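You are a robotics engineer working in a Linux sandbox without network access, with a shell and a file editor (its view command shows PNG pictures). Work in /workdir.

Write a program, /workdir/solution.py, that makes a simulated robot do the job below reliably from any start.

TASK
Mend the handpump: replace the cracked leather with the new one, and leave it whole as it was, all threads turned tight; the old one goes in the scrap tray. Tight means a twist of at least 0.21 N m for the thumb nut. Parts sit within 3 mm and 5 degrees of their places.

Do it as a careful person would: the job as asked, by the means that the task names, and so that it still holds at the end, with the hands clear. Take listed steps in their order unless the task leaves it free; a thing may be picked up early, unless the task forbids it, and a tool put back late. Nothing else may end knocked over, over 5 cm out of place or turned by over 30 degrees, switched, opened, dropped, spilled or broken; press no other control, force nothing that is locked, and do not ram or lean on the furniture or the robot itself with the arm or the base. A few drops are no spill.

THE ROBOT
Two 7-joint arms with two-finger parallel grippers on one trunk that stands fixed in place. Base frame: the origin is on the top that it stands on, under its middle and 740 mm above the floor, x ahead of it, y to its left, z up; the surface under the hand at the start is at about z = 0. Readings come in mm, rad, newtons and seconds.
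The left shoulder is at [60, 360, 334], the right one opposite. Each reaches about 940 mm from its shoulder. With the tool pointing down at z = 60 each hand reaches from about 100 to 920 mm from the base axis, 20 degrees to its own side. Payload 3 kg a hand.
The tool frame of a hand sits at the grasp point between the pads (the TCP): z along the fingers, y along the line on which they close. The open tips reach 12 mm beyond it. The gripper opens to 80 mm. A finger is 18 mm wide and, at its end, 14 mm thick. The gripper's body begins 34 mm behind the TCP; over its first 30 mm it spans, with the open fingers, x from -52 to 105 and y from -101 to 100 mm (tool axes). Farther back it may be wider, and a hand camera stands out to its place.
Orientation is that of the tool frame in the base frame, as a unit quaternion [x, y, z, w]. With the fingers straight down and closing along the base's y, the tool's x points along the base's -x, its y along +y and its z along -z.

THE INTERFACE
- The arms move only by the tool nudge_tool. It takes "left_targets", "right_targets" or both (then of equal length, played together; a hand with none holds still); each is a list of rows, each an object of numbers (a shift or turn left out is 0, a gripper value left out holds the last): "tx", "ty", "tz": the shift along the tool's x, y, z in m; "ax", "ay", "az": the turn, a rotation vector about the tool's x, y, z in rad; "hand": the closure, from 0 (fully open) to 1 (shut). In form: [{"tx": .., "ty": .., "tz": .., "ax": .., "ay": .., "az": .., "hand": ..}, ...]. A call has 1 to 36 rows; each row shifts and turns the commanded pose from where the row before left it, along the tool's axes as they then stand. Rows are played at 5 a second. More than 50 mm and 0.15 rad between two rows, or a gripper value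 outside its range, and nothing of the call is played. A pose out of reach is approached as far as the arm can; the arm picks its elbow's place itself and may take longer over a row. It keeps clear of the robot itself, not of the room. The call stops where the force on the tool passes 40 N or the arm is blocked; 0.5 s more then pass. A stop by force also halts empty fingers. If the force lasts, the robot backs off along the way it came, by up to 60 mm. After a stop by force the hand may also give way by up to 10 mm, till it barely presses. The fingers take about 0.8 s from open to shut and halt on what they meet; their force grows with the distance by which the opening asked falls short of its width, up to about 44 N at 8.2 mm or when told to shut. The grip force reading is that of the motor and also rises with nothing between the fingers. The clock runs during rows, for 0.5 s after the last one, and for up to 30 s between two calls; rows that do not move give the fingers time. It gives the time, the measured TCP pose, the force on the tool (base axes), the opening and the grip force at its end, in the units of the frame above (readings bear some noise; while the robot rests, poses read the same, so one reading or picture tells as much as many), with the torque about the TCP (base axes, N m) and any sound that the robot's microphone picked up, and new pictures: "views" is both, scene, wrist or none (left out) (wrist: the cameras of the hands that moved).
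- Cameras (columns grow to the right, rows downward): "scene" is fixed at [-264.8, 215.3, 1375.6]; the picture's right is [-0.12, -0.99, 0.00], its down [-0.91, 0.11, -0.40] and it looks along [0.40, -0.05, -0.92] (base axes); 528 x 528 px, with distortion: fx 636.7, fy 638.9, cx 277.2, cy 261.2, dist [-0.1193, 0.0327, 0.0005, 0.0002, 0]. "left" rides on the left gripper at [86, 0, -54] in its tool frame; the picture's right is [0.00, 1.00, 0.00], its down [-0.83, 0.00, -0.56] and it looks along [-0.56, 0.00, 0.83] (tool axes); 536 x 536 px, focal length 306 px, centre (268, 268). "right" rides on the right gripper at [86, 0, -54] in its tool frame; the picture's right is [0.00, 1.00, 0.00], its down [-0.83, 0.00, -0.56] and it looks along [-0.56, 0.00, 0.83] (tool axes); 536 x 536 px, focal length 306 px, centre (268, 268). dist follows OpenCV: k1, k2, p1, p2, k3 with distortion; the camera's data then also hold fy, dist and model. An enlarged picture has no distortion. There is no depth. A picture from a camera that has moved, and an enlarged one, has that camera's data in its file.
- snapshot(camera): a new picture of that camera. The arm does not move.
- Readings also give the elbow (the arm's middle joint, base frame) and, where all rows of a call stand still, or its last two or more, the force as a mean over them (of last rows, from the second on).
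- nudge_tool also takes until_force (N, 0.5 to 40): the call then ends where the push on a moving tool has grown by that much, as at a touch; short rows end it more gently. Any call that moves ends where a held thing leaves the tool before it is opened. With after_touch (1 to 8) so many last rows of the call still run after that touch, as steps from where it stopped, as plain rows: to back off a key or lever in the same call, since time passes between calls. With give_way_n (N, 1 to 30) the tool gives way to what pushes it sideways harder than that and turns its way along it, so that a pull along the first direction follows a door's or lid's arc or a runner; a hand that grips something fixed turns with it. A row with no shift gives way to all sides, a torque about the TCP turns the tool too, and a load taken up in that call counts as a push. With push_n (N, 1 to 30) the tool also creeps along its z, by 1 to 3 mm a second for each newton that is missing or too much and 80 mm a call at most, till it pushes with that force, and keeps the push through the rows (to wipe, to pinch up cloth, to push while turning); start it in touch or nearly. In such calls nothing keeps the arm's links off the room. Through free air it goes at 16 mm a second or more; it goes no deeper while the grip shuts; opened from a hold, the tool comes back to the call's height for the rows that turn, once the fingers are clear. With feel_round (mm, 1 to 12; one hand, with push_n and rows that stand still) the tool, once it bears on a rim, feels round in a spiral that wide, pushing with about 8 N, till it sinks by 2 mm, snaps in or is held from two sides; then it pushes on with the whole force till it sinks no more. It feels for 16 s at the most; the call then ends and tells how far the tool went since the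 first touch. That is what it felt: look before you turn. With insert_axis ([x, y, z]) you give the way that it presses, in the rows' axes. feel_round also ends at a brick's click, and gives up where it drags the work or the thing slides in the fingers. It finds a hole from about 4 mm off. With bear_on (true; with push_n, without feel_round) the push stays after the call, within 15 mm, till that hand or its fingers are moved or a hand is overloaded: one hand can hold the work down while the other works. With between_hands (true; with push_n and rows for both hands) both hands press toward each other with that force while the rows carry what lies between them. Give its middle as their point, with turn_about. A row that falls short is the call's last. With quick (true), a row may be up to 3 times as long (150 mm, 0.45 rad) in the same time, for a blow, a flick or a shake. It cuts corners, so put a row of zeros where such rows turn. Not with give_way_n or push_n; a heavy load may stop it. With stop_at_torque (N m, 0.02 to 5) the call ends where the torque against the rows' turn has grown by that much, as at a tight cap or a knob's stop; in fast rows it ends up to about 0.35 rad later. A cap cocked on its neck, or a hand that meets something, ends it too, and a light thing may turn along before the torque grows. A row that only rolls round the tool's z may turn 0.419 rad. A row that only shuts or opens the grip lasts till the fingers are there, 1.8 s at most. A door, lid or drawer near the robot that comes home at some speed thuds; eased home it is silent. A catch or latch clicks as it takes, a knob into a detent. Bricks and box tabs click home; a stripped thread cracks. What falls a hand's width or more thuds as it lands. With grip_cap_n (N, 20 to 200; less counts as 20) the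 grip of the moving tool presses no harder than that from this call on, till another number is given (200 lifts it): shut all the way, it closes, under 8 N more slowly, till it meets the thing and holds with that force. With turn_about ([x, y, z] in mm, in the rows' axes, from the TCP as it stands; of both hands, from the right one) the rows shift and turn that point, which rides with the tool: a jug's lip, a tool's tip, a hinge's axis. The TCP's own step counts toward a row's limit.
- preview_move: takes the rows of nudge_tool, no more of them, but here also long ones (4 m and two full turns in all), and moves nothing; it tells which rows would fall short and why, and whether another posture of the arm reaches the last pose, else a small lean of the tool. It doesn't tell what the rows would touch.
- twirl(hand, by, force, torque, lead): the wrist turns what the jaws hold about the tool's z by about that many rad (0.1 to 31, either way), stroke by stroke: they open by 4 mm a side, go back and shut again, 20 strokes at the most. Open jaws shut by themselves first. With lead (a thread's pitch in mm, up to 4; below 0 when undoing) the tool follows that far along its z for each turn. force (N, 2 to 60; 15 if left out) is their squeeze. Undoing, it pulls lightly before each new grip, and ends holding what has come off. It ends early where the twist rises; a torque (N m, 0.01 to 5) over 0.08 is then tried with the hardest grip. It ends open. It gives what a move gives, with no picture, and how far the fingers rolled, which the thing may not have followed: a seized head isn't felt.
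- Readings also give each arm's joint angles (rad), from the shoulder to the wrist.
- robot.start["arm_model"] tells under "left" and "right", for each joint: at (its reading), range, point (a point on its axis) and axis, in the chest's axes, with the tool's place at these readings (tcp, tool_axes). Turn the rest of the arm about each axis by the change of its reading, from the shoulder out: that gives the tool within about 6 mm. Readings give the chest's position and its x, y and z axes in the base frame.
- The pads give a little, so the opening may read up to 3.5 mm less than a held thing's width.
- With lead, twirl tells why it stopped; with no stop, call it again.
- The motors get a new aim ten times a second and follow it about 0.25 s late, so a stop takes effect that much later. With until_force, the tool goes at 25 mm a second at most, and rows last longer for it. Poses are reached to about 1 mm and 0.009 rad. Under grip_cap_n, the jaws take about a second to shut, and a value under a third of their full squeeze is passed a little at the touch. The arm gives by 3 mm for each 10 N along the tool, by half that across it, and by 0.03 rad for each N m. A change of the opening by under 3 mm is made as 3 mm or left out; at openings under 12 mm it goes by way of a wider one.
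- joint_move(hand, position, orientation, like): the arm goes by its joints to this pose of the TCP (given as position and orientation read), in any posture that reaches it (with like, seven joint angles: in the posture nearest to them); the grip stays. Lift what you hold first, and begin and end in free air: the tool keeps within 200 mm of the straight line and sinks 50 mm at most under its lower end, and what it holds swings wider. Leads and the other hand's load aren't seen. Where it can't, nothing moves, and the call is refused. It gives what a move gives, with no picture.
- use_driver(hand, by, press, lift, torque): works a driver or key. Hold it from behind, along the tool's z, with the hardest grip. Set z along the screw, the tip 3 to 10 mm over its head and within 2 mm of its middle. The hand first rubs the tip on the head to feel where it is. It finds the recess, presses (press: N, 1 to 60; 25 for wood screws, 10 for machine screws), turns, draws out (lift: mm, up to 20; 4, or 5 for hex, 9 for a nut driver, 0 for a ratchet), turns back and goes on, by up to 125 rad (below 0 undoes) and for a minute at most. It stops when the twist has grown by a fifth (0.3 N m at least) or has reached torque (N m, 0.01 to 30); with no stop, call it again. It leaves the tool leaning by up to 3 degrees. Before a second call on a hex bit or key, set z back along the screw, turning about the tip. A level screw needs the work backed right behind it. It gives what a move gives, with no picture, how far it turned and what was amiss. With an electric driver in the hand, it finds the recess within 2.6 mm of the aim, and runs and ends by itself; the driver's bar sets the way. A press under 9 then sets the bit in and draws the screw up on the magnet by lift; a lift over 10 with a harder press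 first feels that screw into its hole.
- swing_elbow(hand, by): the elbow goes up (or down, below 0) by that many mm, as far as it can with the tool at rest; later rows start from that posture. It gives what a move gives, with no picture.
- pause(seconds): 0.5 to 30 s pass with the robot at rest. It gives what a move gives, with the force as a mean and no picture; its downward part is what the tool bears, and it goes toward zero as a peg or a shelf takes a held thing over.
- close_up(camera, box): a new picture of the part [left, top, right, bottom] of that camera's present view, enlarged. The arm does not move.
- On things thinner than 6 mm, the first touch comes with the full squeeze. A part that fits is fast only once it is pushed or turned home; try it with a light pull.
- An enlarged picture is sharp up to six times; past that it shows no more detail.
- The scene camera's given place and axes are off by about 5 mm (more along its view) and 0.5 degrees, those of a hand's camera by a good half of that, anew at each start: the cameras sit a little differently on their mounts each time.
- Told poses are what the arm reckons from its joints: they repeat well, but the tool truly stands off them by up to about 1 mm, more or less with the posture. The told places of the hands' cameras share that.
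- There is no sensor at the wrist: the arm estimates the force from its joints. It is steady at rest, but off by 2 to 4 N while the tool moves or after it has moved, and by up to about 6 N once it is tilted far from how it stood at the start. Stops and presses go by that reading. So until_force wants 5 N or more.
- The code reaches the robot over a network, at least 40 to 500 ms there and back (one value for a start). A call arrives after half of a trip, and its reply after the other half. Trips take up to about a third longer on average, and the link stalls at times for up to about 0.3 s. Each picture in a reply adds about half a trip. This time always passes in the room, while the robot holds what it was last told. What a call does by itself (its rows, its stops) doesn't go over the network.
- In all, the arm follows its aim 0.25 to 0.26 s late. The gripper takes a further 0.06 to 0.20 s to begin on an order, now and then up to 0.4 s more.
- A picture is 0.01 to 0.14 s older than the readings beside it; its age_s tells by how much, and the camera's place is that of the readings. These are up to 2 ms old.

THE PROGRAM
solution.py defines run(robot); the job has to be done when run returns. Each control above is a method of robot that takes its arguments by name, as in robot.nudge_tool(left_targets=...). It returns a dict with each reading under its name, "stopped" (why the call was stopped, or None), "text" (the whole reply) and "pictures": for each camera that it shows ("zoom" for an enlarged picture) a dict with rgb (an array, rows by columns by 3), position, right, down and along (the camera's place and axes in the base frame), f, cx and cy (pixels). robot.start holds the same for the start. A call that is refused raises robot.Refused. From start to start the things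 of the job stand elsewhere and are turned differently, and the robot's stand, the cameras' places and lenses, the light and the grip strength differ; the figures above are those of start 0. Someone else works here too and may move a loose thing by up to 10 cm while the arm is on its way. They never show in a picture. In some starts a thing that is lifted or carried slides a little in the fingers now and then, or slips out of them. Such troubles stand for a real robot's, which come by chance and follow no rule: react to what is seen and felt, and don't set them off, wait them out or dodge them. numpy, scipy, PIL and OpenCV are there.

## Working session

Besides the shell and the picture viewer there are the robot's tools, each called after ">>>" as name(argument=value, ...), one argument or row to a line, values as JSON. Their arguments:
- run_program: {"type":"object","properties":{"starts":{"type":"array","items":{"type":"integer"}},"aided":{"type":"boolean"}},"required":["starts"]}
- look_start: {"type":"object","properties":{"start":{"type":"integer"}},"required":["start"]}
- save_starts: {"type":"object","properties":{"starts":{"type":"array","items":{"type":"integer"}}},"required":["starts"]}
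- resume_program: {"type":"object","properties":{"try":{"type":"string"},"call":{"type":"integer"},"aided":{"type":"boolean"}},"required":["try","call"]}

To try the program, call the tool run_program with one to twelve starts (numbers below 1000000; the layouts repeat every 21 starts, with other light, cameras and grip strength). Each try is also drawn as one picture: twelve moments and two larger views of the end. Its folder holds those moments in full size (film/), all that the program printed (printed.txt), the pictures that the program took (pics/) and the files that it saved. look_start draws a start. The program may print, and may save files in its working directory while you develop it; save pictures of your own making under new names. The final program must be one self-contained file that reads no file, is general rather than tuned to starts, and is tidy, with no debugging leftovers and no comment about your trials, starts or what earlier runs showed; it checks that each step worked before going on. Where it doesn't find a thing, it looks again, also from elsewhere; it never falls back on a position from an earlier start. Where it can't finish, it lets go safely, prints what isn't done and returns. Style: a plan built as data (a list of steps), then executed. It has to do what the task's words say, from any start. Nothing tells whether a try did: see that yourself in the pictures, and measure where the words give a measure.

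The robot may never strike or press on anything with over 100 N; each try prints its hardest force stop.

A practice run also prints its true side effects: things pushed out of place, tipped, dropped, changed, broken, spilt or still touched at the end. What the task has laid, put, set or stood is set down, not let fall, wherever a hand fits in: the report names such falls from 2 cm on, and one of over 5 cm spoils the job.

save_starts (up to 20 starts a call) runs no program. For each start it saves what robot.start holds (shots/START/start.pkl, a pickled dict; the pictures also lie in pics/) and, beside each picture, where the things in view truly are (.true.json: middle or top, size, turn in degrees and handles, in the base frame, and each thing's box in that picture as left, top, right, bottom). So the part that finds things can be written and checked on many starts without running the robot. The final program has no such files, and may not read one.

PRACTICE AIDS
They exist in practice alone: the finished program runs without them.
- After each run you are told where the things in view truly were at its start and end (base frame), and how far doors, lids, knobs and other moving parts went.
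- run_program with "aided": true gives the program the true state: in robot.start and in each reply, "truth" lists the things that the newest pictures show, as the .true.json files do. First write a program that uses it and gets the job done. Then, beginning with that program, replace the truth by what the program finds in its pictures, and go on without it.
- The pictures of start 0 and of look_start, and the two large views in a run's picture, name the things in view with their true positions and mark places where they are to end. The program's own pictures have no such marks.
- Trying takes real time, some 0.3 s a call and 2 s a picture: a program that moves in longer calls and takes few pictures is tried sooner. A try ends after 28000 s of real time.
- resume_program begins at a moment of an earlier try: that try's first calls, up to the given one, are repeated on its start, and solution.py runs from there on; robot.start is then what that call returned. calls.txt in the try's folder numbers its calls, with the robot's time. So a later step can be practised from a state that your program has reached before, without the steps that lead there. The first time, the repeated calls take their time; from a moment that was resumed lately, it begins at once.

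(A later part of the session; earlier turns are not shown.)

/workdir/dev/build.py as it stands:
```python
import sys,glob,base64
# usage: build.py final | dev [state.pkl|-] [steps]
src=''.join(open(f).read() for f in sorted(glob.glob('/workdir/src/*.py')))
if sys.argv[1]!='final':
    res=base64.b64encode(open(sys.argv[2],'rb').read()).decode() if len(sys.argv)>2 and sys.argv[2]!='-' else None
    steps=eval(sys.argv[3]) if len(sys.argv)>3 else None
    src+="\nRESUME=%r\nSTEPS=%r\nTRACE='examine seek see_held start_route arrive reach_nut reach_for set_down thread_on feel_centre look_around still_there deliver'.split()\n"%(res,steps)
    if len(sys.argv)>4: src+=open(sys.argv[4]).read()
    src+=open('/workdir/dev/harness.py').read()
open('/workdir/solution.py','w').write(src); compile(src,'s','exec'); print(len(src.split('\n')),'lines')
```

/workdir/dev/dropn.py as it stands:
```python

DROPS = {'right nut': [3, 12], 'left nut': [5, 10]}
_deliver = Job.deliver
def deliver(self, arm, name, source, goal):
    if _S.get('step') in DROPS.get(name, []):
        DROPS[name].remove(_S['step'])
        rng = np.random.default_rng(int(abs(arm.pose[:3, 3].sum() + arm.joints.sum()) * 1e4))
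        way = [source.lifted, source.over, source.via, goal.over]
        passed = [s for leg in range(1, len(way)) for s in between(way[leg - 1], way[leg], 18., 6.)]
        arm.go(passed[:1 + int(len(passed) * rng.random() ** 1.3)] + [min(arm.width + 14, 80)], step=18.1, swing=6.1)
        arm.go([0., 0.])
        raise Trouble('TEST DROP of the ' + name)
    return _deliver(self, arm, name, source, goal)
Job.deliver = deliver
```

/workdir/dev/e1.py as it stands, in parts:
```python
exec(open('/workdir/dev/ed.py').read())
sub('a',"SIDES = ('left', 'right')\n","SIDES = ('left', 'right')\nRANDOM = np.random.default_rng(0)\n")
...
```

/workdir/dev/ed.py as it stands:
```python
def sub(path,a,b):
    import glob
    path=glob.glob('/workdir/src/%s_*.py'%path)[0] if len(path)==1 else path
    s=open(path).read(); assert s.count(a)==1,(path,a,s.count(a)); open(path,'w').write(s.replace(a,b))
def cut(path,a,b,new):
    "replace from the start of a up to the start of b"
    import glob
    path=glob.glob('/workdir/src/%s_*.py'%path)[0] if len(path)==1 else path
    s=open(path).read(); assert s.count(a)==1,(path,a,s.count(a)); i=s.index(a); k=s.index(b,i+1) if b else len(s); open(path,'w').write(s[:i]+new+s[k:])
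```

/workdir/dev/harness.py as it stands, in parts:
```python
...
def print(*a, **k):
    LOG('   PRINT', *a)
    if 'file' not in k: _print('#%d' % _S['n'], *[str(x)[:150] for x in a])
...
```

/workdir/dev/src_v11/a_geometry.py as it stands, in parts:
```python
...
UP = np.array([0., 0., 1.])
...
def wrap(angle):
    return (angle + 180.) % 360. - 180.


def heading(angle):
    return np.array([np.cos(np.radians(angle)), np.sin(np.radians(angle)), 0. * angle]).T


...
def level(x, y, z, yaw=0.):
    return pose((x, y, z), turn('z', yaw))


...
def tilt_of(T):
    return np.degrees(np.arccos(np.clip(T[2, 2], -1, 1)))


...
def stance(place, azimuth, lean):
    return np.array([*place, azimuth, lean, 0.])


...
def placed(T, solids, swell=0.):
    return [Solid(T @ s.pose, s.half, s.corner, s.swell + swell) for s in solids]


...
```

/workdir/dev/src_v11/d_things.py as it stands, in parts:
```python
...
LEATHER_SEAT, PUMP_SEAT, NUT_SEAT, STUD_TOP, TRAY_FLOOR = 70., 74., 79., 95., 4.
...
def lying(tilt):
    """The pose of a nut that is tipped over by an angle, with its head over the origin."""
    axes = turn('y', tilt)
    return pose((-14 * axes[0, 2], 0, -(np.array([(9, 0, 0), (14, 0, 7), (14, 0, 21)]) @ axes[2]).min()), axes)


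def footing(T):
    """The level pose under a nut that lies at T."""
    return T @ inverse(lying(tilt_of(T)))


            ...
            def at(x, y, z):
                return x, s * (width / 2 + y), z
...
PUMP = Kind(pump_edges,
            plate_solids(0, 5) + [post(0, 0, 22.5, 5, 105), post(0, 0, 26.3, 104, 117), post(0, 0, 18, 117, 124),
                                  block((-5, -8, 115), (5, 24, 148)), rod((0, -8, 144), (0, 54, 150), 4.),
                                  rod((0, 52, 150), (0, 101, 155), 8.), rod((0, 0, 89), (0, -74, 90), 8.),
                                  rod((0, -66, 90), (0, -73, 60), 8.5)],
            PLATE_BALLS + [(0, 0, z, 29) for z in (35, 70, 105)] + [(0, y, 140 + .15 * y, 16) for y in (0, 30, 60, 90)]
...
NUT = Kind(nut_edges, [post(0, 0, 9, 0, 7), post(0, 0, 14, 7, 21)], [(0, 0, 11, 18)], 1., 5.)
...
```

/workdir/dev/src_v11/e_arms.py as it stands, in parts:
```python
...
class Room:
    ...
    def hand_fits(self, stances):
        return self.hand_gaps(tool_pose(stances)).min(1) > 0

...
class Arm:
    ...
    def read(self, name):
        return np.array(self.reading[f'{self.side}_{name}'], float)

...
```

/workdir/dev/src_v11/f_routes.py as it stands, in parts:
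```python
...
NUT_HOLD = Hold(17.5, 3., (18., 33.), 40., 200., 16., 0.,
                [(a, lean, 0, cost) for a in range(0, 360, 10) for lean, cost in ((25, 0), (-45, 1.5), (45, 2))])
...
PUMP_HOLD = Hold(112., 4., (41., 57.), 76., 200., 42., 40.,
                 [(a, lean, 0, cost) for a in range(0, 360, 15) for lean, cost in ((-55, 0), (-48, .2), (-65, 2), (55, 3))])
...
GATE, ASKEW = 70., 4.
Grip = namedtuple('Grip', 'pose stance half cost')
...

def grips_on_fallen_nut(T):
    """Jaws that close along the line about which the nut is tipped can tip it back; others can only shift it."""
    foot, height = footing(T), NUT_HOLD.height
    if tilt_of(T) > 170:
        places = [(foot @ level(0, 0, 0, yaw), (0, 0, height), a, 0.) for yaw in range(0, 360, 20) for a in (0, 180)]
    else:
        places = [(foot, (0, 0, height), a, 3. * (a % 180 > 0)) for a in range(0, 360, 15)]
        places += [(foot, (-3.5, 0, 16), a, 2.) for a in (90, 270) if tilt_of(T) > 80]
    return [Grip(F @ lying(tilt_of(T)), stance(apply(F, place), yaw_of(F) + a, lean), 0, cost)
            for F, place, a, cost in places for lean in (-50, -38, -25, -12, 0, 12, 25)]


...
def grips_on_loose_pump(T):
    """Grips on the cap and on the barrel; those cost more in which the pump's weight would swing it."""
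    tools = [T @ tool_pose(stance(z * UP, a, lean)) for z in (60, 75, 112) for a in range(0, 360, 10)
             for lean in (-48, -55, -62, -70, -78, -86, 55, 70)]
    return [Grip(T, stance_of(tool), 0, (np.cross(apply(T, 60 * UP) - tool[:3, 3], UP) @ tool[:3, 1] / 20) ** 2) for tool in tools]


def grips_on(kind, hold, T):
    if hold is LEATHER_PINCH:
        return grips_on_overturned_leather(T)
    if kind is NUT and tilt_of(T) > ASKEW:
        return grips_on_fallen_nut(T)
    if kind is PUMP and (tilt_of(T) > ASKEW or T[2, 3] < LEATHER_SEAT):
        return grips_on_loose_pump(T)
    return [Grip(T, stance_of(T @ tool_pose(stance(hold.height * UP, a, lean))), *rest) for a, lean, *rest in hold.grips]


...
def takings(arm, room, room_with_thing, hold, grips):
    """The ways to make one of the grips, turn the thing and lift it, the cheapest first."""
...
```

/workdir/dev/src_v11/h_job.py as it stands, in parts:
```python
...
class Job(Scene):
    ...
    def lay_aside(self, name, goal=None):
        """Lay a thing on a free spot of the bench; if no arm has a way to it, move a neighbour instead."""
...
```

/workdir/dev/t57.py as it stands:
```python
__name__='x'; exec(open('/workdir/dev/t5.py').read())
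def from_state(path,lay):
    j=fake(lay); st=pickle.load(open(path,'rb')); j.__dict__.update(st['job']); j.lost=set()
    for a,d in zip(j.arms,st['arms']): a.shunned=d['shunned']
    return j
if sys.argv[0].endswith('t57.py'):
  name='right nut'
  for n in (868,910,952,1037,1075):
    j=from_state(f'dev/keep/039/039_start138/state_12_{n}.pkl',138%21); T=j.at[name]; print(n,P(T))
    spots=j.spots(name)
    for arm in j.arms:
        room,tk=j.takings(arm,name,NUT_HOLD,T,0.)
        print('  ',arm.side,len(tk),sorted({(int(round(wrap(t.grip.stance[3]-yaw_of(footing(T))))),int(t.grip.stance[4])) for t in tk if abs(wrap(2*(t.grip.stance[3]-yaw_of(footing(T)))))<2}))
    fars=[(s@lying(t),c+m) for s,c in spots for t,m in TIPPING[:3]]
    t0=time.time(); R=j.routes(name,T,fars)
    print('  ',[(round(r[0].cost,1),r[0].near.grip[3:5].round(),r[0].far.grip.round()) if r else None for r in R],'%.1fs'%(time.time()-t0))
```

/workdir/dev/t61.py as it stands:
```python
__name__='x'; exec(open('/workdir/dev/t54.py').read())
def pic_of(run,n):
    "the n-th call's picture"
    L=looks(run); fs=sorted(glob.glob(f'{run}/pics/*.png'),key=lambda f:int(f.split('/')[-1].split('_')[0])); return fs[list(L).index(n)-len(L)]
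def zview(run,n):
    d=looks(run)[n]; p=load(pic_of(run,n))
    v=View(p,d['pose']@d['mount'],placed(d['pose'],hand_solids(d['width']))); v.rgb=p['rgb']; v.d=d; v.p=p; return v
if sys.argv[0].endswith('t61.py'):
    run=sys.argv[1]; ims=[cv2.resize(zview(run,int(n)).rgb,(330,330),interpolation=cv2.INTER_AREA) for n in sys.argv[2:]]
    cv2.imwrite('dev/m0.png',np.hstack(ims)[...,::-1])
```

```bash
cd /workdir; python3 - <<'E'
exec(open('dev/ed.py').read())
sub('f','''def grips_on_fallen_nut(T):
    """Jaws that close along the line about which the nut is tipped can tip it back; others can only shift it."""''','''def grips_on_loose_nut(T):
    """Jaws that close along the line about which a nut is tipped can tip it back; others can only shift it."""''')
sub('f','    if tilt_of(T) > 170:\n','    if not ASKEW < tilt_of(T) < 170:\n')
sub('f','''    if kind is NUT and tilt_of(T) > ASKEW:
        return grips_on_fallen_nut(T)
    if kind is PUMP and (tilt_of(T) > ASKEW or T[2, 3] < LEATHER_SEAT):
        return grips_on_loose_pump(T)
''','''    if hold in (NUT_HOLD, PUMP_HOLD) and (tilt_of(T) > ASKEW or T[2, 3] < LEATHER_SEAT):
        return grips_on_loose_nut(T) if kind is NUT else grips_on_loose_pump(T)
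''')
E
export OMP_NUM_THREADS=1; cat > dev/t69.py <<'E'
__name__='x'; exec(open('/workdir/dev/t57.py').read())
for st,name,T in (('147/state_10_555','left nut',level(167,215,0)),('156/state_3_*','right nut',level(157,-293,0,0)@lying(90)),('161/state_3_*','right nut',level(161,-87,0)@lying(180))):
  j=from_state(sorted(glob.glob('dev/keep/040/040_start'+st+'.pkl'))[-1],int(st[:3])%21); j.at[name]=T; j.dropped={name}; print(st)
  for k in range(2):
    try: j.lay_aside(name); print(P(j.at[name]))
    except Trouble as e: print(e)
E
timeout 550 python3 dev/t69.py | cut -c1-200
```

```text
147/state_10_555
left nut  r c6.3 [52, 204, 0, 0, 0, 0, 0, 3] [167. 215.  80.   0.] [390. 210.  30.  -0.]  path 4 4 t 8
(390.0 210.0 0.0 y30.0 t0.0)
left nut  l c4.3 [55, 192, 506, 282] [390. 210. 290. -25.] [330. 150. 270. -25.]  path 4 5 t 10
(330.0 150.0 0.0 y90.0 t0.0)
156/state_3_*
right nut NO ROUTE [0, 0, 0, 0, 0, 0, 0, 0, 23, 0, 22, 0]
right nut l c66.4 [272, 18, 247, 20, 247, 14, 237, 12, 285, 23, 263, 33, 271, 7, 152, 10, 181, 10, 284, 2, 260, 1, 218, 0, 125, 3, 139, 2, 167, 16, 122, 12, 65, 0, 88, 0, 163, 11, 219, 0, 203, 2, 208,
(173.0 -222.1 14.0 y60.0 t90.0)
right nut l c6.5 [254, 30] [ 180. -210.  240.  -38.] [ 182. -153.  -60.   26.]  path 4 3 t 2
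(183.1 -155.3 3.9 y120.0 t26.0)
161/state_3_*
right nut NO ROUTE [0, 0, 0, 0, 0, 0, 0, 0, 0, 0, 0, 0]
right nut NO ROUTE [268, 140, 254, 128, 207, 111, 186, 108, 141, 7, 140, 15, 371, 176, 136, 13, 152, 24, 157, 129, 147, 128, 239, 136, 144, 72, 140, 64, 239, 159, 235, 155, 439, 229, 422, 216, 285, 11
right nut NO ROUTE [0, 0, 0, 0, 0, 0, 0, 0, 0, 0, 0, 0]
neither arm has a way to carry the right nut
right nut NO ROUTE [0, 0, 0, 0, 0, 0, 0, 0, 0, 0, 0, 0, 0, 0]
right nut NO ROUTE [241, 149, 216, 119, 208, 110, 196, 103, 148, 11, 145, 13, 379, 168, 128, 19, 120, 21, 153, 131, 160, 120, 232, 158, 157, 57, 152, 56, 247, 161, 234, 145, 415, 222, 427, 214, 276, 1
right nut NO ROUTE [0, 0, 0, 0, 0, 0, 0, 0, 0, 0, 0, 0]
neither arm has a way to carry the right nut
```

```bash
cd /workdir; python3 - <<'E'
exec(open('dev/ed.py').read())
sub('f','for yaw in range(0, 360, 20) for a in (0, 180)]','for yaw in range(0, 360, 10) for a in (0, 180)]')
sub('f','3. * (a % 180 > 0)) for a in range(0, 360, 15)]','3. * (a % 180 > 0)) for a in range(0, 360, 10)]')
sub('dev/t69.py',"('147/state_10_555','left nut',level(167,215,0)),('156/state_3_*','right nut',level(157,-293,0,0)@lying(90)),('161/state_3_*','right nut',level(161,-87,0)@lying(180))","('161/state_3_*','right nut',level(161,-87,0)@lying(180)),")
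sub('dev/t69.py',"range(2)","range(1)")
E
export OMP_NUM_THREADS=1; timeout 550 python3 dev/t69.py | cut -c1-100,300-600; python3 dev/build.py dev - None dev/dropn.py; rm -rf dev/keep/008* dev/keep/014* dev/keep/023; df -h . | tail -1
```

```text
161/state_3_*
right nut l c12.6 [30, 0] [161. -87. -90.  25.] [412.  65. -30. -40.] via path 3 4 t 4
(409.0 66.3 21.6 y150.0 t115.0)
2082 lines
/dev/vda        252G   16G   66G  20% /
```

>>> run_program(
  starts=[175,176,177,178,179,180,181,182,183,184,185,186],
  aided=true,
)

```text
start 175: the program ran to its end; ended at 3167 s after 1359 calls; force stops 0; side effects: none; picture: runs/042_start175/film.png
truly, at the start (base frame, mm): new leather middle [181.0, -163.0, 11.0], turned 93.0 degrees; brass pump middle [197.0, 30.0, 156.0], turned -90.0 degrees; thumb nut middle [186.0, 92.0, 89.0], turned -90.0 degrees; thumb nut middle [186.0, -32.0, 89.0], turned -90.0 degrees; scrap top [339.0, 266.0, 4.0], turned -64.0 degrees; scrap tray middle [339.0, 266.0, 16.0], turned -64.0 degrees; pump leaflet middle [369.0, -324.0, 133.0], turned -96.0 degrees
truly, at the end (base frame, mm): new leather middle [186.0, 29.0, 81.0], turned -89.0 degrees; brass pump middle [197.0, 31.0, 156.0], turned -90.0 degrees; thumb nut middle [186.0, 92.0, 89.0], turned 25.0 degrees; thumb nut middle [260.0, -9.0, 11.0], turned -46.0 degrees; cracked leather middle [340.0, 266.0, 15.0], turned -52.0 degrees; scrap top [339.0, 266.0, 4.0], turned -64.0 degrees; pump leaflet middle [369.0, -324.0, 133.0], turned -96.0 degrees
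#118 lay the right nut aside: TEST DROP of the right nut
#213 lay the left nut aside: TEST DROP of the left nut
#411 the right arm stopped: stopped (right hand): the arm was blocked (forearm on something outside); the commanded pose is now the measured one
#507 put the left nut on: TEST DROP of the left nut
#704 put the right nut on: neither arm has a way to carry the right nut
#735 put the right nut on: neither arm has a way to carry the right nut
#766 put the right nut on: neither arm has a way to carry the right nut
#797 put the right nut on: neither arm has a way to carry the right nut
#828 put the right nut on: neither arm has a way to carry the right nut
#859 put the right nut on: neither arm has a way to carry the right nut
#890 put the right nut on: neither arm has a way to carry the right nut
#942 put the right nut on: neither arm has a way to carry the right nut
#994 put the right nut on: neither arm has a way to carry the right nut
#1048 put the right nut on: neither arm has a way to carry the right nut
#1100 put the right nut on: neither arm has a way to carry the right nut
#1153 put the right nut on: neither arm has a way to carry the right nut
#1205 put the right nut on: neither arm has a way to carry the right nut
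#1257 put the right nut on: neither arm has a way to carry the right nut
#1309 put the right nut on: neither arm has a way to carry the right nut
#1350 put the right nut on: neither arm has a way to carry the right nut
#1359 Not done: put the right nut on; turn the right nut tight; see that the cracked leather is still in the tray

start 176: the program ran to its end; ended at 3110 s after 1134 calls; force stops 0; side effects: none; picture: runs/042_start176/film.png
truly, at the start (base frame, mm): new leather middle [94.0, -163.0, 11.0], turned -166.0 degrees; brass pump middle [197.0, 30.0, 156.0], turned -90.0 degrees; thumb nut middle [186.0, 92.0, 89.0], turned -90.0 degrees; thumb nut middle [186.0, -32.0, 89.0], turned -90.0 degrees; scrap top [268.0, 255.0, 4.0], turned -72.0 degrees; scrap tray middle [268.0, 255.0, 16.0], turned -72.0 degrees; pump leaflet middle [434.0, -292.0, 133.0], turned -83.0 degrees
truly, at the end (base frame, mm): new leather middle [186.0, 31.0, 81.0], turned -91.0 degrees; brass pump middle [197.0, 31.0, 156.0], turned -90.0 degrees; thumb nut middle [186.0, 92.0, 89.0], turned 39.0 degrees; thumb nut middle [187.0, -69.0, 36.0], turned -91.0 degrees; cracked leather middle [268.0, 257.0, 15.0], turned -72.0 degrees; scrap top [268.0, 255.0, 4.0], turned -72.0 degrees; pump leaflet middle [434.0, -292.0, 133.0], turned -83.0 degrees
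#114 lay the right nut aside: TEST DROP of the right nut
#215 lay the left nut aside: TEST DROP of the left nut
#480 put the left nut on: TEST DROP of the left nut
#668 put the right nut on: TEST DROP of the right nut
#712 put the right nut on: neither arm has a way to carry the right nut
#741 put the right nut on: neither arm has a way to carry the right nut
#770 put the right nut on: neither arm has a way to carry the right nut
#799 put the right nut on: neither arm has a way to carry the right nut
#828 put the right nut on: neither arm has a way to carry the right nut
#859 put the right nut on: neither arm has a way to carry the right nut
#890 put the right nut on: neither arm has a way to carry the right nut
#919 put the right nut on: neither arm has a way to carry the right nut
#948 put the right nut on: neither arm has a way to carry the right nut
#979 put the right nut on: neither arm has a way to carry the right nut
#1008 put the right nut on: neither arm has a way to carry the right nut
#1039 put the right nut on: neither arm has a way to carry the right nut
#1068 put the right nut on: neither arm has a way to carry the right nut
#1097 put the right nut on: neither arm has a way to carry the right nut
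#1126 put the right nut on: neither arm has a way to carry the right nut
#1134 Not done: put the right nut on; turn the right nut tight; see that the cracked leather is still in the tray

start 177: the program ran to its end; ended at 2270 s after 1110 calls; force stops 0; side effects: none; picture: runs/042_start177/film.png
truly, at the start (base frame, mm): new leather middle [111.0, -164.0, 11.0], turned 61.0 degrees; brass pump middle [197.0, 30.0, 156.0], turned -90.0 degrees; thumb nut middle [186.0, 92.0, 89.0], turned -90.0 degrees; thumb nut middle [186.0, -32.0, 89.0], turned -90.0 degrees; scrap top [289.0, 223.0, 4.0], turned -69.0 degrees; pump leaflet middle [369.0, -320.0, 133.0], turned -102.0 degrees; scrap tray middle [289.0, 223.0, 16.0], turned -69.0 degrees
truly, at the end (base frame, mm): new leather middle [186.0, 30.0, 81.0], turned -91.0 degrees; brass pump middle [197.0, 30.0, 156.0], turned -90.0 degrees; thumb nut middle [186.0, 92.0, 89.0], turned 130.0 degrees; thumb nut middle [186.0, -32.0, 89.0], turned -138.0 degrees; cracked leather middle [287.0, 226.0, 15.0], turned -75.0 degrees; scrap top [287.0, 222.0, 4.0], turned -69.0 degrees; pump leaflet middle [369.0, -320.0, 133.0], turned -102.0 degrees
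#119 lay the right nut aside: TEST DROP of the right nut
#218 lay the left nut aside: TEST DROP of the left nut
#329 lay the left nut aside: the left nut lies otherwise than it seemed
#481 lay the new leather on the base: the left arm stopped: stopped in row 4 (left hand): the held thing left the tool; the commanded pose is now the measu
#529 lay the new leather on the base: the left arm stopped: stopped in row 5 (left hand): the held thing left the tool; the commanded pose is now the measu
#671 put the left nut on: TEST DROP of the left nut
#866 put the right nut on: TEST DROP of the right nut
#1110 Done. Twist in N m: left nut 0.54, right nut 0.70

start 178: the program ran to its end; ended at 3534 s after 1000 calls; force stops 0; side effects: none; picture: runs/042_start178/film.png
truly, at the start (base frame, mm): new leather middle [156.0, -145.0, 11.0], turned 116.0 degrees; brass pump middle [197.0, 30.0, 156.0], turned -90.0 degrees; thumb nut middle [186.0, 92.0, 89.0], turned -90.0 degrees; thumb nut middle [186.0, -32.0, 89.0], turned -90.0 degrees; scrap top [264.0, 240.0, 4.0], turned -62.0 degrees; pump leaflet middle [405.0, -164.0, 133.0], turned -92.0 degrees; scrap tray middle [264.0, 240.0, 16.0], turned -62.0 degrees
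truly, at the end (base frame, mm): new leather middle [156.0, -145.0, 11.0], turned 116.0 degrees; brass pump middle [197.0, 30.0, 156.0], turned -90.0 degrees; thumb nut middle [123.0, 298.0, 13.0], turned -84.0 degrees; thumb nut middle [187.0, -89.0, 11.0], turned -75.0 degrees; cracked leather middle [186.0, 30.0, 81.0], turned -90.0 degrees; scrap top [264.0, 240.0, 4.0], turned -62.0 degrees; pump leaflet middle [405.0, -164.0, 133.0], turned -92.0 degrees
#118 lay the right nut aside: TEST DROP of the right nut
#215 lay the left nut aside: TEST DROP of the left nut
#282 lay the left nut aside: neither arm has a way to carry the left nut
#332 lay the left nut aside: neither arm has a way to carry the left nut
#382 lay the left nut aside: neither arm has a way to carry the left nut
#433 lay the left nut aside: neither arm has a way to carry the left nut
#485 lay the left nut aside: neither arm has a way to carry the left nut
#535 lay the left nut aside: neither arm has a way to carry the left nut
#587 lay the left nut aside: neither arm has a way to carry the left nut
#637 lay the left nut aside: neither arm has a way to carry the left nut
#689 lay the left nut aside: neither arm has a way to carry the left nut
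#739 lay the left nut aside: neither arm has a way to carry the left nut
#789 lay the left nut aside: neither arm has a way to carry the left nut
#839 lay the left nut aside: neither arm has a way to carry the left nut
#891 lay the left nut aside: neither arm has a way to carry the left nut
#943 lay the left nut aside: neither arm has a way to carry the left nut
#993 lay the left nut aside: neither arm has a way to carry the left nut
#1000 Not done: lay the left nut aside; lift off the pump; put the cracked leather in the scrap tray; lay the new leather on the base; put the pump back; put the left

start 179: the program ran to its end; ended at 2542 s after 1191 calls; force stops 0; side effects: none; picture: runs/042_start179/film.png
truly, at the start (base frame, mm): new leather middle [121.0, -184.0, 11.0], turned -51.0 degrees; brass pump middle [197.0, 30.0, 156.0], turned -90.0 degrees; thumb nut middle [186.0, 92.0, 89.0], turned -90.0 degrees; thumb nut middle [186.0, -32.0, 89.0], turned -90.0 degrees; cracked leather middle [186.0, 30.0, 81.0], turned -90.0 degrees; scrap top [315.0, 225.0, 4.0], turned -92.0 degrees; pump leaflet middle [467.0, -273.0, 133.0], turned -97.0 degrees; scrap tray middle [315.0, 225.0, 16.0], turned -92.0 degrees
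truly, at the end (base frame, mm): new leather middle [186.0, 31.0, 81.0], turned -90.0 degrees; brass pump middle [197.0, 29.0, 156.0], turned -91.0 degrees; thumb nut middle [186.0, 92.0, 89.0], turned -32.0 degrees; thumb nut middle [186.0, -32.0, 89.0], turned -105.0 degrees; cracked leather middle [316.0, 225.0, 15.0], turned -92.0 degrees; scrap top [315.0, 225.0, 4.0], turned -92.0 degrees; pump leaflet middle [467.0, -273.0, 133.0], turned -97.0 degrees
#121 lay the right nut aside: TEST DROP of the right nut
#329 lay the left nut aside: TEST DROP of the left nut
#452 the left arm does not get there
#479 the left arm does not get there
#609 put the left nut on: TEST DROP of the left nut
#692 put the left nut on: the left nut is not where it was
#882 put the right nut on: TEST DROP of the right nut
#922 put the right nut on: the right nut lies otherwise than it seemed
#1191 Done. Twist in N m: left nut 0.67, right nut 0.62

start 180: the program ran to its end; ended at 467 s after 221 calls; force stops 0; side effects: none; picture: runs/042_start180/film.png
truly, at the start (base frame, mm): new leather middle [114.0, -126.0, 11.0], turned -50.0 degrees; brass pump middle [197.0, 30.0, 156.0], turned -90.0 degrees; thumb nut middle [186.0, 92.0, 89.0], turned -90.0 degrees; thumb nut middle [186.0, -32.0, 89.0], turned -90.0 degrees; scrap top [252.0, 263.0, 4.0], turned -78.0 degrees; pump leaflet middle [505.0, -116.0, 133.0], turned -87.0 degrees
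truly, at the end (base frame, mm): new leather middle [114.0, -126.0, 11.0], turned -50.0 degrees; brass pump middle [197.0, 30.0, 156.0], turned -90.0 degrees; thumb nut middle [186.0, 92.0, 89.0], turned -90.0 degrees; thumb nut middle [202.0, -196.0, 13.0], turned 66.0 degrees; cracked leather middle [186.0, 30.0, 81.0], turned -90.0 degrees; scrap top [252.0, 263.0, 4.0], turned -78.0 degrees; scrap tray middle [252.0, 263.0, 16.0], turned -78.0 degrees
#118 lay the right nut aside: TEST DROP of the right nut
#176 lay the right nut aside: the right nut is not where it was
  return _methods._mean(a, axis=axis, dtype=dtype,
  ret = ret.dtype.type(ret / rcount)
)
  File "solution.py", line 1322, in <genexpr>
    scores = sum(Probe(view, kind, above @ pose(axes=turn('x', roll)), []).contrast(batch, 6.) for view in views)
                 ~~~~~~~~~~~~~~~~~~~~~~~~~~~~~~~~~~~~~~~~~~~~~~~~~~~~~~~~~~~~~~~~~~^^^^^^^^^^^
  File "solution.py", line 352, in contrast
    image = cv2.blur(self.view.channels, (int(np.median(reach) / 2) * 2 + 1,) * 2)
                                          ~~~^^^^^^^^^^^^^^^^^^^^^^
ValueError: cannot convert float NaN to integer

start 181: the program ran to its end; ended at 3193 s after 1071 calls; force stops 0; side effects: none; picture: runs/042_start181/film.png
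truly, at the start (base frame, mm): new leather middle [187.0, -209.0, 11.0], turned -110.0 degrees; brass pump middle [197.0, -20.0, 156.0], turned -90.0 degrees; thumb nut middle [186.0, 42.0, 89.0], turned -90.0 degrees; thumb nut middle [186.0, -82.0, 89.0], turned -90.0 degrees; cracked leather middle [186.0, -20.0, 81.0], turned -90.0 degrees; pump leaflet middle [400.0, -382.0, 133.0], turned -93.0 degrees
truly, at the end (base frame, mm): new leather middle [187.0, -209.0, 11.0], turned -110.0 degrees; brass pump middle [197.0, -20.0, 156.0], turned -90.0 degrees; thumb nut middle [293.0, 337.0, 17.0], turned 117.0 degrees; thumb nut middle [309.0, -37.0, 11.0], turned -44.0 degrees; cracked leather middle [186.0, -20.0, 81.0], turned -90.0 degrees; scrap top [243.0, 283.0, 4.0], turned -126.0 degrees; pump leaflet middle [400.0, -382.0, 133.0], turned -93.0 degrees
#119 lay the right nut aside: TEST DROP of the right nut
#214 lay the left nut aside: TEST DROP of the left nut
#301 lay the left nut aside: neither arm has a way to carry the left nut
#355 lay the left nut aside: neither arm has a way to carry the left nut
#409 lay the left nut aside: neither arm has a way to carry the left nut
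#463 lay the left nut aside: neither arm has a way to carry the left nut
#517 lay the left nut aside: neither arm has a way to carry the left nut
#571 lay the left nut aside: neither arm has a way to carry the left nut
#625 lay the left nut aside: neither arm has a way to carry the left nut
#679 lay the left nut aside: neither arm has a way to carry the left nut
#734 lay the left nut aside: neither arm has a way to carry the left nut
#788 lay the left nut aside: neither arm has a way to carry the left nut
#843 lay the left nut aside: neither arm has a way to carry the left nut
#897 lay the left nut aside: neither arm has a way to carry the left nut
#952 lay the left nut aside: neither arm has a way to carry the left nut
#1006 lay the left nut aside: neither arm has a way to carry the left nut
#1060 lay the left nut aside: neither arm has a way to carry the left nut
#1071 Not done: lay the left nut aside; lift off the pump; put the cracked leather in the scrap tray; lay the new leather on the base; put the pump back; put the left

start 182: the program ran to its end; ended at 2151 s after 925 calls; force stops 0; side effects: none; picture: runs/042_start182/film.png
truly, at the start (base frame, mm): new leather middle [116.0, -194.0, 11.0], turned 147.0 degrees; brass pump middle [197.0, 30.0, 156.0], turned -90.0 degrees; thumb nut middle [186.0, 92.0, 89.0], turned -90.0 degrees; thumb nut middle [186.0, -32.0, 89.0], turned -90.0 degrees; cracked leather middle [186.0, 30.0, 81.0], turned -90.0 degrees; scrap top [339.0, 215.0, 4.0], turned -125.0 degrees; pump leaflet middle [404.0, -298.0, 133.0], turned -87.0 degrees; scrap tray middle [339.0, 215.0, 16.0], turned -125.0 degrees
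truly, at the end (base frame, mm): new leather middle [116.0, -194.0, 11.0], turned 147.0 degrees; brass pump middle [197.0, 30.0, 156.0], turned -90.0 degrees; thumb nut middle [186.0, 92.0, 89.0], turned -90.0 degrees; thumb nut middle [574.0, 153.0, 13.0], turned -43.0 degrees; cracked leather middle [186.0, 30.0, 81.0], turned -90.0 degrees; scrap top [339.0, 215.0, 4.0], turned -125.0 degrees; pump leaflet middle [404.0, -298.0, 133.0], turned -87.0 degrees
#118 lay the right nut aside: TEST DROP of the right nut
#185 lay the right nut aside: neither arm has a way to carry the right nut
#237 lay the right nut aside: neither arm has a way to carry the right nut
#289 lay the right nut aside: neither arm has a way to carry the right nut
#341 lay the right nut aside: neither arm has a way to carry the right nut
#393 lay the right nut aside: neither arm has a way to carry the right nut
#445 lay the right nut aside: neither arm has a way to carry the right nut
#497 lay the right nut aside: neither arm has a way to carry the right nut
#550 lay the right nut aside: neither arm has a way to carry the right nut
#602 lay the right nut aside: neither arm has a way to carry the right nut
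#654 lay the right nut aside: neither arm has a way to carry the right nut
#706 lay the right nut aside: neither arm has a way to carry the right nut
#758 lay the right nut aside: neither arm has a way to carry the right nut
#811 lay the right nut aside: neither arm has a way to carry the right nut
#864 lay the right nut aside: neither arm has a way to carry the right nut
#916 lay the right nut aside: neither arm has a way to carry the right nut
#925 Not done: lay the right nut aside; undo the left nut; lay the left nut aside; lift off the pump; put the cracked leather in the scrap tray; lay the new leather

start 183: the program ran to its end; ended at 1693 s after 781 calls; force stops 0; side effects: none; picture: runs/042_start183/film.png
truly, at the start (base frame, mm): new leather middle [170.0, -113.0, 11.0], turned -43.0 degrees; brass pump middle [147.0, 80.0, 156.0], turned -90.0 degrees; thumb nut middle [136.0, 142.0, 89.0], turned -90.0 degrees; thumb nut middle [136.0, 18.0, 89.0], turned -90.0 degrees; scrap top [241.0, 350.0, 4.0], turned -75.0 degrees; pump leaflet middle [446.0, -100.0, 133.0], turned -91.0 degrees
truly, at the end (base frame, mm): new leather middle [170.0, -113.0, 11.0], turned -43.0 degrees; brass pump middle [147.0, 80.0, 156.0], turned -90.0 degrees; thumb nut middle [416.0, 360.0, 13.0], turned -90.0 degrees; thumb nut middle [144.0, -45.0, 11.0], turned -83.0 degrees; cracked leather middle [136.0, 80.0, 81.0], turned -90.0 degrees; scrap top [241.0, 350.0, 4.0], turned -75.0 degrees
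#115 lay the right nut aside: TEST DROP of the right nut
#233 lay the left nut aside: TEST DROP of the left nut
#338 lay the left nut aside: the left nut lies otherwise than it seemed
#361 lay the left nut aside: the left nut lies otherwise than it seemed
#387 lay the left nut aside: the left nut lies otherwise than it seemed
#439 lay the left nut aside: the left nut lies otherwise than it seemed
#464 lay the left nut aside: the left nut lies otherwise than it seemed
#492 lay the left nut aside: the left nut lies otherwise than it seemed
#515 lay the left nut aside: the left nut lies otherwise than it seemed
#565 lay the left nut aside: the left nut lies otherwise than it seemed
#603 lay the left nut aside: the left nut lies otherwise than it seemed
#639 lay the left nut aside: the left nut lies otherwise than it seemed
#663 lay the left nut aside: the left nut lies otherwise than it seemed
#716 lay the left nut aside: the left nut lies otherwise than it seemed
#742 lay the left nut aside: the left nut lies otherwise than it seemed
#767 lay the left nut aside: the left nut lies otherwise than it seemed
#781 Not done: lay the left nut aside; lift off the pump; put the cracked leather in the scrap tray; lay the new leather on the base; put the pump back; put the left

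start 184: the program ran to its end; ended at 3242 s after 1324 calls; force stops 0; side effects: none; picture: runs/042_start184/film.png
truly, at the start (base frame, mm): new leather middle [78.0, -171.0, 11.0], turned -126.0 degrees; brass pump middle [147.0, 80.0, 156.0], turned -90.0 degrees; thumb nut middle [136.0, 142.0, 89.0], turned -90.0 degrees; thumb nut middle [136.0, 18.0, 89.0], turned -90.0 degrees; cracked leather middle [136.0, 80.0, 81.0], turned -90.0 degrees; scrap top [308.0, 334.0, 4.0], turned -120.0 degrees; pump leaflet middle [414.0, -194.0, 133.0], turned -107.0 degrees; scrap tray middle [308.0, 334.0, 16.0], turned -120.0 degrees
truly, at the end (base frame, mm): new leather middle [135.0, 79.0, 81.0], turned -90.0 degrees; brass pump middle [147.0, 80.0, 156.0], turned -90.0 degrees; thumb nut middle [136.0, 142.0, 89.0], turned -146.0 degrees; thumb nut middle [136.0, 18.0, 89.0], turned -6.0 degrees; cracked leather middle [313.0, 340.0, 15.0], turned -120.0 degrees; scrap top [311.0, 343.0, 4.0], turned -119.0 degrees; pump leaflet middle [415.0, -194.0, 133.0], turned -106.0 degrees
#112 lay the right nut aside: TEST DROP of the right nut
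#248 lay the left nut aside: TEST DROP of the left nut
#597 put the left nut on: TEST DROP of the left nut
#1009 put the right nut on: neither arm has a way to carry the right nut
#1065 put the right nut on: neither arm has a way to carry the right nut
#1107 put the right nut on: the fingers do not get round the right nut
#1142 put the right nut on: TEST DROP of the right nut
#1324 Done. Twist in N m: left nut 0.63, right nut 0.70

start 185: the program ran to its end; ended at 3750 s after 1492 calls; force stops 0; side effects: none; picture: runs/042_start185/film.png
truly, at the start (base frame, mm): new leather middle [7.0, -177.0, 11.0], turned -53.0 degrees; brass pump middle [147.0, -20.0, 156.0], turned -90.0 degrees; thumb nut middle [136.0, 42.0, 89.0], turned -90.0 degrees; thumb nut middle [136.0, -82.0, 89.0], turned -90.0 degrees; cracked leather middle [136.0, -20.0, 81.0], turned -90.0 degrees; pump leaflet middle [387.0, -370.0, 133.0], turned -99.0 degrees; scrap tray middle [278.0, 275.0, 16.0], turned -79.0 degrees
truly, at the end (base frame, mm): new leather middle [136.0, -21.0, 81.0], turned -90.0 degrees; brass pump middle [147.0, -19.0, 156.0], turned -90.0 degrees; thumb nut middle [369.0, -149.0, 13.0], turned 106.0 degrees; thumb nut middle [299.0, -29.0, 11.0], turned -65.0 degrees; cracked leather middle [278.0, 277.0, 15.0], turned -79.0 degrees; scrap top [278.0, 275.0, 4.0], turned -79.0 degrees; pump leaflet middle [387.0, -370.0, 133.0], turned -99.0 degrees
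#131 lay the right nut aside: TEST DROP of the right nut
#264 lay the left nut aside: TEST DROP of the left nut
#310 lay the left nut aside: the left arm stopped: stopped in row 18 (left hand): the held thing left the tool; the commanded pose is now the measured one
#395 lay the left nut aside: neither arm has a way to carry the left nut
#450 lay the left nut aside: neither arm has a way to carry the left nut
#504 lay the left nut aside: neither arm has a way to carry the left nut
#629 the left arm does not get there
#670 the left arm does not get there
#839 put the left nut on: neither arm has a way to carry the left nut
#893 put the left nut on: neither arm has a way to carry the left nut
#947 put the left nut on: neither arm has a way to carry the left nut
#1001 put the left nut on: neither arm has a way to carry the left nut
#1034 put the left nut on: neither arm has a way to carry the left nut
#1088 put the left nut on: neither arm has a way to carry the left nut
#1123 put the left nut on: neither arm has a way to carry the left nut
#1156 put the left nut on: neither arm has a way to carry the left nut
#1189 put the left nut on: neither arm has a way to carry the left nut
#1243 put the left nut on: neither arm has a way to carry the left nut
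#1276 put the left nut on: neither arm has a way to carry the left nut
#1330 put the left nut on: neither arm has a way to carry the left nut
#1361 put the left nut on: neither arm has a way to carry the left nut
#1415 put the left nut on: neither arm has a way to carry the left nut
#1448 put the left nut on: neither arm has a way to carry the left nut
#1481 put the left nut on: neither arm has a way to carry the left nut
#1492 Not done: put the left nut on; turn the left nut tight; put the right nut on; turn the right nut tight; see that the cracked leather is still in the tray

start 186: the program ran to its end; ended at 2312 s after 1152 calls; force stops 0; side effects: none; picture: runs/042_start186/film.png
truly, at the start (base frame, mm): new leather middle [173.0, -226.0, 11.0], turned -79.0 degrees; brass pump middle [197.0, 30.0, 156.0], turned -90.0 degrees; thumb nut middle [186.0, 92.0, 89.0], turned -90.0 degrees; thumb nut middle [186.0, -32.0, 89.0], turned -90.0 degrees; cracked leather middle [186.0, 30.0, 81.0], turned -90.0 degrees; scrap top [366.0, 209.0, 4.0], turned -92.0 degrees; pump leaflet middle [477.0, -202.0, 133.0], turned -75.0 degrees; scrap tray middle [366.0, 209.0, 16.0], turned -92.0 degrees
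truly, at the end (base frame, mm): new leather middle [186.0, 30.0, 81.0], turned -89.0 degrees; brass pump middle [197.0, 31.0, 156.0], turned -90.0 degrees; thumb nut middle [186.0, 92.0, 89.0], turned -157.0 degrees; thumb nut middle [186.0, -32.0, 89.0], turned -172.0 degrees; cracked leather middle [364.0, 206.0, 15.0], turned -93.0 degrees; scrap top [366.0, 209.0, 4.0], turned -93.0 degrees; pump leaflet middle [477.0, -202.0, 133.0], turned -75.0 degrees
#124 lay the right nut aside: TEST DROP of the right nut
#442 lay the left nut aside: TEST DROP of the left nut
#754 put the left nut on: TEST DROP of the left nut
#952 put the right nut on: the right nut is not where it was
#989 put the right nut on: TEST DROP of the right nut
#1152 Done. Twist in N m: left nut 0.55, right nut 0.55
```

```bash
cd /workdir; mkdir -p dev/keep/042; for s in 175 176 178 180 181 182 183 184 185; do cp -r runs/042_start$s dev/keep/042/; done; export OMP_NUM_THREADS=1; cat > dev/t70.py <<'E'
__name__='x'; exec(open('/workdir/dev/t57.py').read())
from collections import Counter
def last_state(run,s):
    d=f'dev/keep/{run}/{run}_start{s}'; f=max(glob.glob(d+'/state_*.pkl'),key=lambda p:int(p.split('_')[-1][:-4]))
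    return from_state(f,s%21)
if sys.argv[0].endswith('t70.py'):
 for s,name in ((175,'right nut'),(176,'right nut'),(181,'left nut'),(182,'right nut'),(185,'left nut')):
    j=last_state('042',s); T=j.at[name]; print(s,P(T),'foot',P(footing(T)),'leaflet',P(j.at['leaflet']),'tray',P(j.at['tray']))
    for lw in (0,12):
        print('   ',[dict(Counter((int(wrap(t.grip.stance[3])//30*30),int(t.grip.stance[4])) for t in j.takings(a,name,NUT_HOLD,T,lw)[1]).most_common(5)) for a in j.arms])
E
python3 dev/t70.py; grep -E "examine . left nut|otherwise" runs/042_start183/log.txt | grep -v "share 0.[0-5]" | grep -v '!!' | sed -n '3,14p' | cut -c1-150
```

```text
175 (258.5 -9.4 -0.0 y0.0 t0.0) foot (258.5 -9.4 -0.0 y0.0 t0.0) leaflet (372.0 -323.7 0.0 y-96.0 t0.1) tray (336.4 266.5 -0.0 y116.4 t0.0)
    [{}, {}]
    [{}, {}]
176 (185.3 -68.8 19.9 y-0.0 t0.4) foot (185.4 -68.8 19.9 y-0.0 t0.9) leaflet (435.0 -292.4 0.0 y-82.4 t0.0) tray (267.7 257.6 -0.0 y107.7 t0.0)
    [{}, {}]
    [{}, {}]
181 (284.1 333.2 18.0 y-90.3 t90.0) foot (296.6 339.6 4.0 y27.1 t0.0) leaflet (401.5 -383.3 0.0 y-92.9 t0.0) tray (243.1 284.6 -0.0 y54.0 t0.0)
    [{}, {}]
    [{}, {}]
182 (579.5 162.3 14.0 y173.4 t90.0) foot (570.0 152.0 -0.0 y-133.0 t0.0) leaflet (403.6 -298.7 0.0 y-87.1 t0.1) tray (338.5 216.5 -0.0 y55.0 t0.0)
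    [{}, {}]
    [{}, {}]
185 (366.8 -145.1 -0.0 y-70.5 t0.0) foot (366.8 -145.1 -0.0 y-70.5 t0.0) leaflet (387.5 -370.6 0.0 y-99.0 t0.1) tray (276.9 276.0 -0.0 y101.4 t0.0)
    [{}, {}]
    [{}, {}]
   > examine . left nut (136.0 142.0 86.5 y89.9 t0.0) 1.4 -> (134.5 142.3 86.5 y89.9 t0.0) share 0.99 n 71 [0.1s]
   > examine . left nut (229.0 154.4 0.0 y-0.0 t0.0) -> (223.7 165.7 14.0 y126.4 t90.0) share 0.89 n 150 [2.0s]
   > examine . left nut (223.7 165.7 14.0 y126.4 t90.0) 1.4 -> (224.1 165.8 14.0 y-45.4 t90.0) share 0.88 n 82 [1.4s]
   > examine . left nut (404.7 359.6 14.0 y-4.9 t90.0) -> (404.3 359.8 14.0 y-0.6 t90.0) share 0.83 n 153 [2.2s]
   > examine . left nut (366.1 44.1 40.0 y-0.0 t0.0) -> (381.2 38.5 54.0 y-11.5 t90.0) share 0.66 n 106 [2.0s]
   > examine . left nut (611.6 522.3 0.0 y-0.0 t0.0) -> (598.4 528.6 14.0 y171.7 t90.0) share 0.61 n 19 [1.4s]
   > examine . left nut (404.3 359.8 14.0 y-0.6 t90.0) 1.4 -> (432.5 359.2 14.0 y-6.4 t90.0) share 0.90 n 85 [1.3s]
   PRINT lay the left nut aside: the left nut lies otherwise than it seemed
   > examine . left nut (432.5 359.2 14.0 y-6.4 t90.0) -> (405.9 360.5 14.0 y7.2 t90.0) share 0.84 n 155 [2.0s]
   > examine . left nut (405.9 360.5 14.0 y7.2 t90.0) 1.4 -> (433.1 358.9 14.0 y165.4 t90.0) share 0.89 n 84 [1.3s]
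   PRINT lay the left nut aside: the left nut lies otherwise than it seemed
   > examine . left nut (433.1 358.9 14.0 y165.4 t90.0) -> (405.9 358.6 14.0 y35.7 t90.0) share 0.83 n 152 [2.0s]
```

```bash
cd /workdir; export OMP_NUM_THREADS=1; cat > dev/t71.py <<'E'
__name__='x'; exec(open('/workdir/dev/t70.py').read())
def allgrips(T,leans,off,h):
    return [Grip(T,stance(footing(T)[:3,3]+h*UP+off*np.sign(l)*heading(a),a,l),0,0.) for a in range(0,360,10) for l in leans]
for run,s,name,T in (('042',175,'right nut',None),('042',181,'left nut',None),('042',182,'right nut',None),('042',185,'left nut',level(369,-149,0)),('042',178,'left nut',None),
    ('040',152,'right nut',level(130,-267,0)),('040',153,'right nut',level(125,-271,0)),('040',154,'right nut',level(408,-91,0)),('040',151,'right nut',level(37,-42,0))):
  j=last_state(run,s); T=j.at[name] if T is None else T; j.at[name]=T; print(s,P(footing(T)))
  for op,off,h in ((40,0,17.5),(36,6,19.5),(2,8,36)):
    o=[]
    for a in j.arms:
      room=j.room(a,op,name,(),12); w=j.room(a,op,name,placed(T,NUT.solids) if op>9 else (),12)
      G=allgrips(T,(-62,-55,-50,-38,-25,-12,-1,1,12,25,30,38,45),off,h); S=np.array([g.stance for g in G])
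      tk=takings(a,room,w,NUT_HOLD,G)
      o.append((int(w.hand_fits(S).sum()),dict(Counter(int(t.grip.stance[4]) for t in tk))))
    print('   ',op,o)
E
python3 dev/t71.py; python3 dev/t61.py dev/keep/042/042_start183 $(grep -B3 "examine . left nut (404.3 359.8\|examine . left nut (432.5 359.2\|examine . left nut (405.9 360.5" runs/042_start183/log.txt | grep -oP '^#\K\d+(?= close)' | head -4)
```

```text
175 (258.5 -9.4 -0.0 y0.0 t0.0)
    40 [(0, {}), (0, {})]
    36 [(3, {}), (3, {25: 3})]
    2 [(54, {-55: 67, -62: 86, -50: 42, 30: 9, 38: 9}), (54, {-55: 94, 25: 19, -62: 94, -50: 22, 30: 7, 38: 1})]
181 (296.6 339.6 4.0 y27.1 t0.0)
    40 [(0, {}), (0, {})]
    36 [(8, {}), (8, {-25: 43, -12: 11, 12: 9, 1: 13, -1: 13, 25: 10})]
    2 [(250, {-38: 65, 30: 45, -50: 58, 25: 19, -25: 18, -55: 37, 38: 50, -62: 31}), (247, {-1: 46, 1: 60, 12: 53, -12: 40, -25: 34, 25: 39, 30: 47, -38: 53, -50: 22, -55: 15, 38: 27, -62: 17})]
182 (570.0 152.0 -0.0 y-133.0 t0.0)
    40 [(0, {}), (0, {})]
    36 [(6, {25: 78, -55: 32}), (6, {25: 73, -55: 16})]
    2 [(27, {-62: 16, 30: 70, 25: 98, -55: 26, 38: 47}), (27, {30: 82, -62: 12, 25: 63, -55: 29, 38: 41})]
185 (369.0 -149.0 0.0 y0.0 t0.0)
    40 [(0, {}), (0, {})]
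    36 [(0, {}), (0, {})]
    2 [(0, {}), (0, {})]
178 (192.2 60.4 24.0 y-176.4 t0.0)
    40 [(0, {}), (0, {})]
    36 [(0, {}), (0, {})]
    2 [(0, {}), (0, {})]
152 (130.0 -267.0 0.0 y0.0 t0.0)
    40 [(0, {}), (324, {})]
    36 [(4, {25: 26, -55: 11}), (324, {-55: 2})]
    2 [(42, {30: 37, -55: 14, 25: 42, 38: 48, -50: 21}), (430, {-55: 5, -50: 6})]
153 (125.0 -271.0 0.0 y0.0 t0.0)
    40 [(0, {}), (57, {})]
    36 [(0, {}), (89, {})]
    2 [(0, {}), (411, {})]
154 (408.0 -91.0 0.0 y0.0 t0.0)
    40 [(0, {}), (0, {})]
    36 [(0, {}), (0, {})]
    2 [(15, {-62: 92, 30: 41, 38: 101}), (15, {-62: 57, 30: 12, 38: 23})]
151 (37.0 -42.0 0.0 y0.0 t0.0)
    40 [(0, {}), (0, {})]
    36 [(0, {}), (0, {})]
    2 [(15, {-50: 16, -55: 2, 38: 18}), (15, {})]
```

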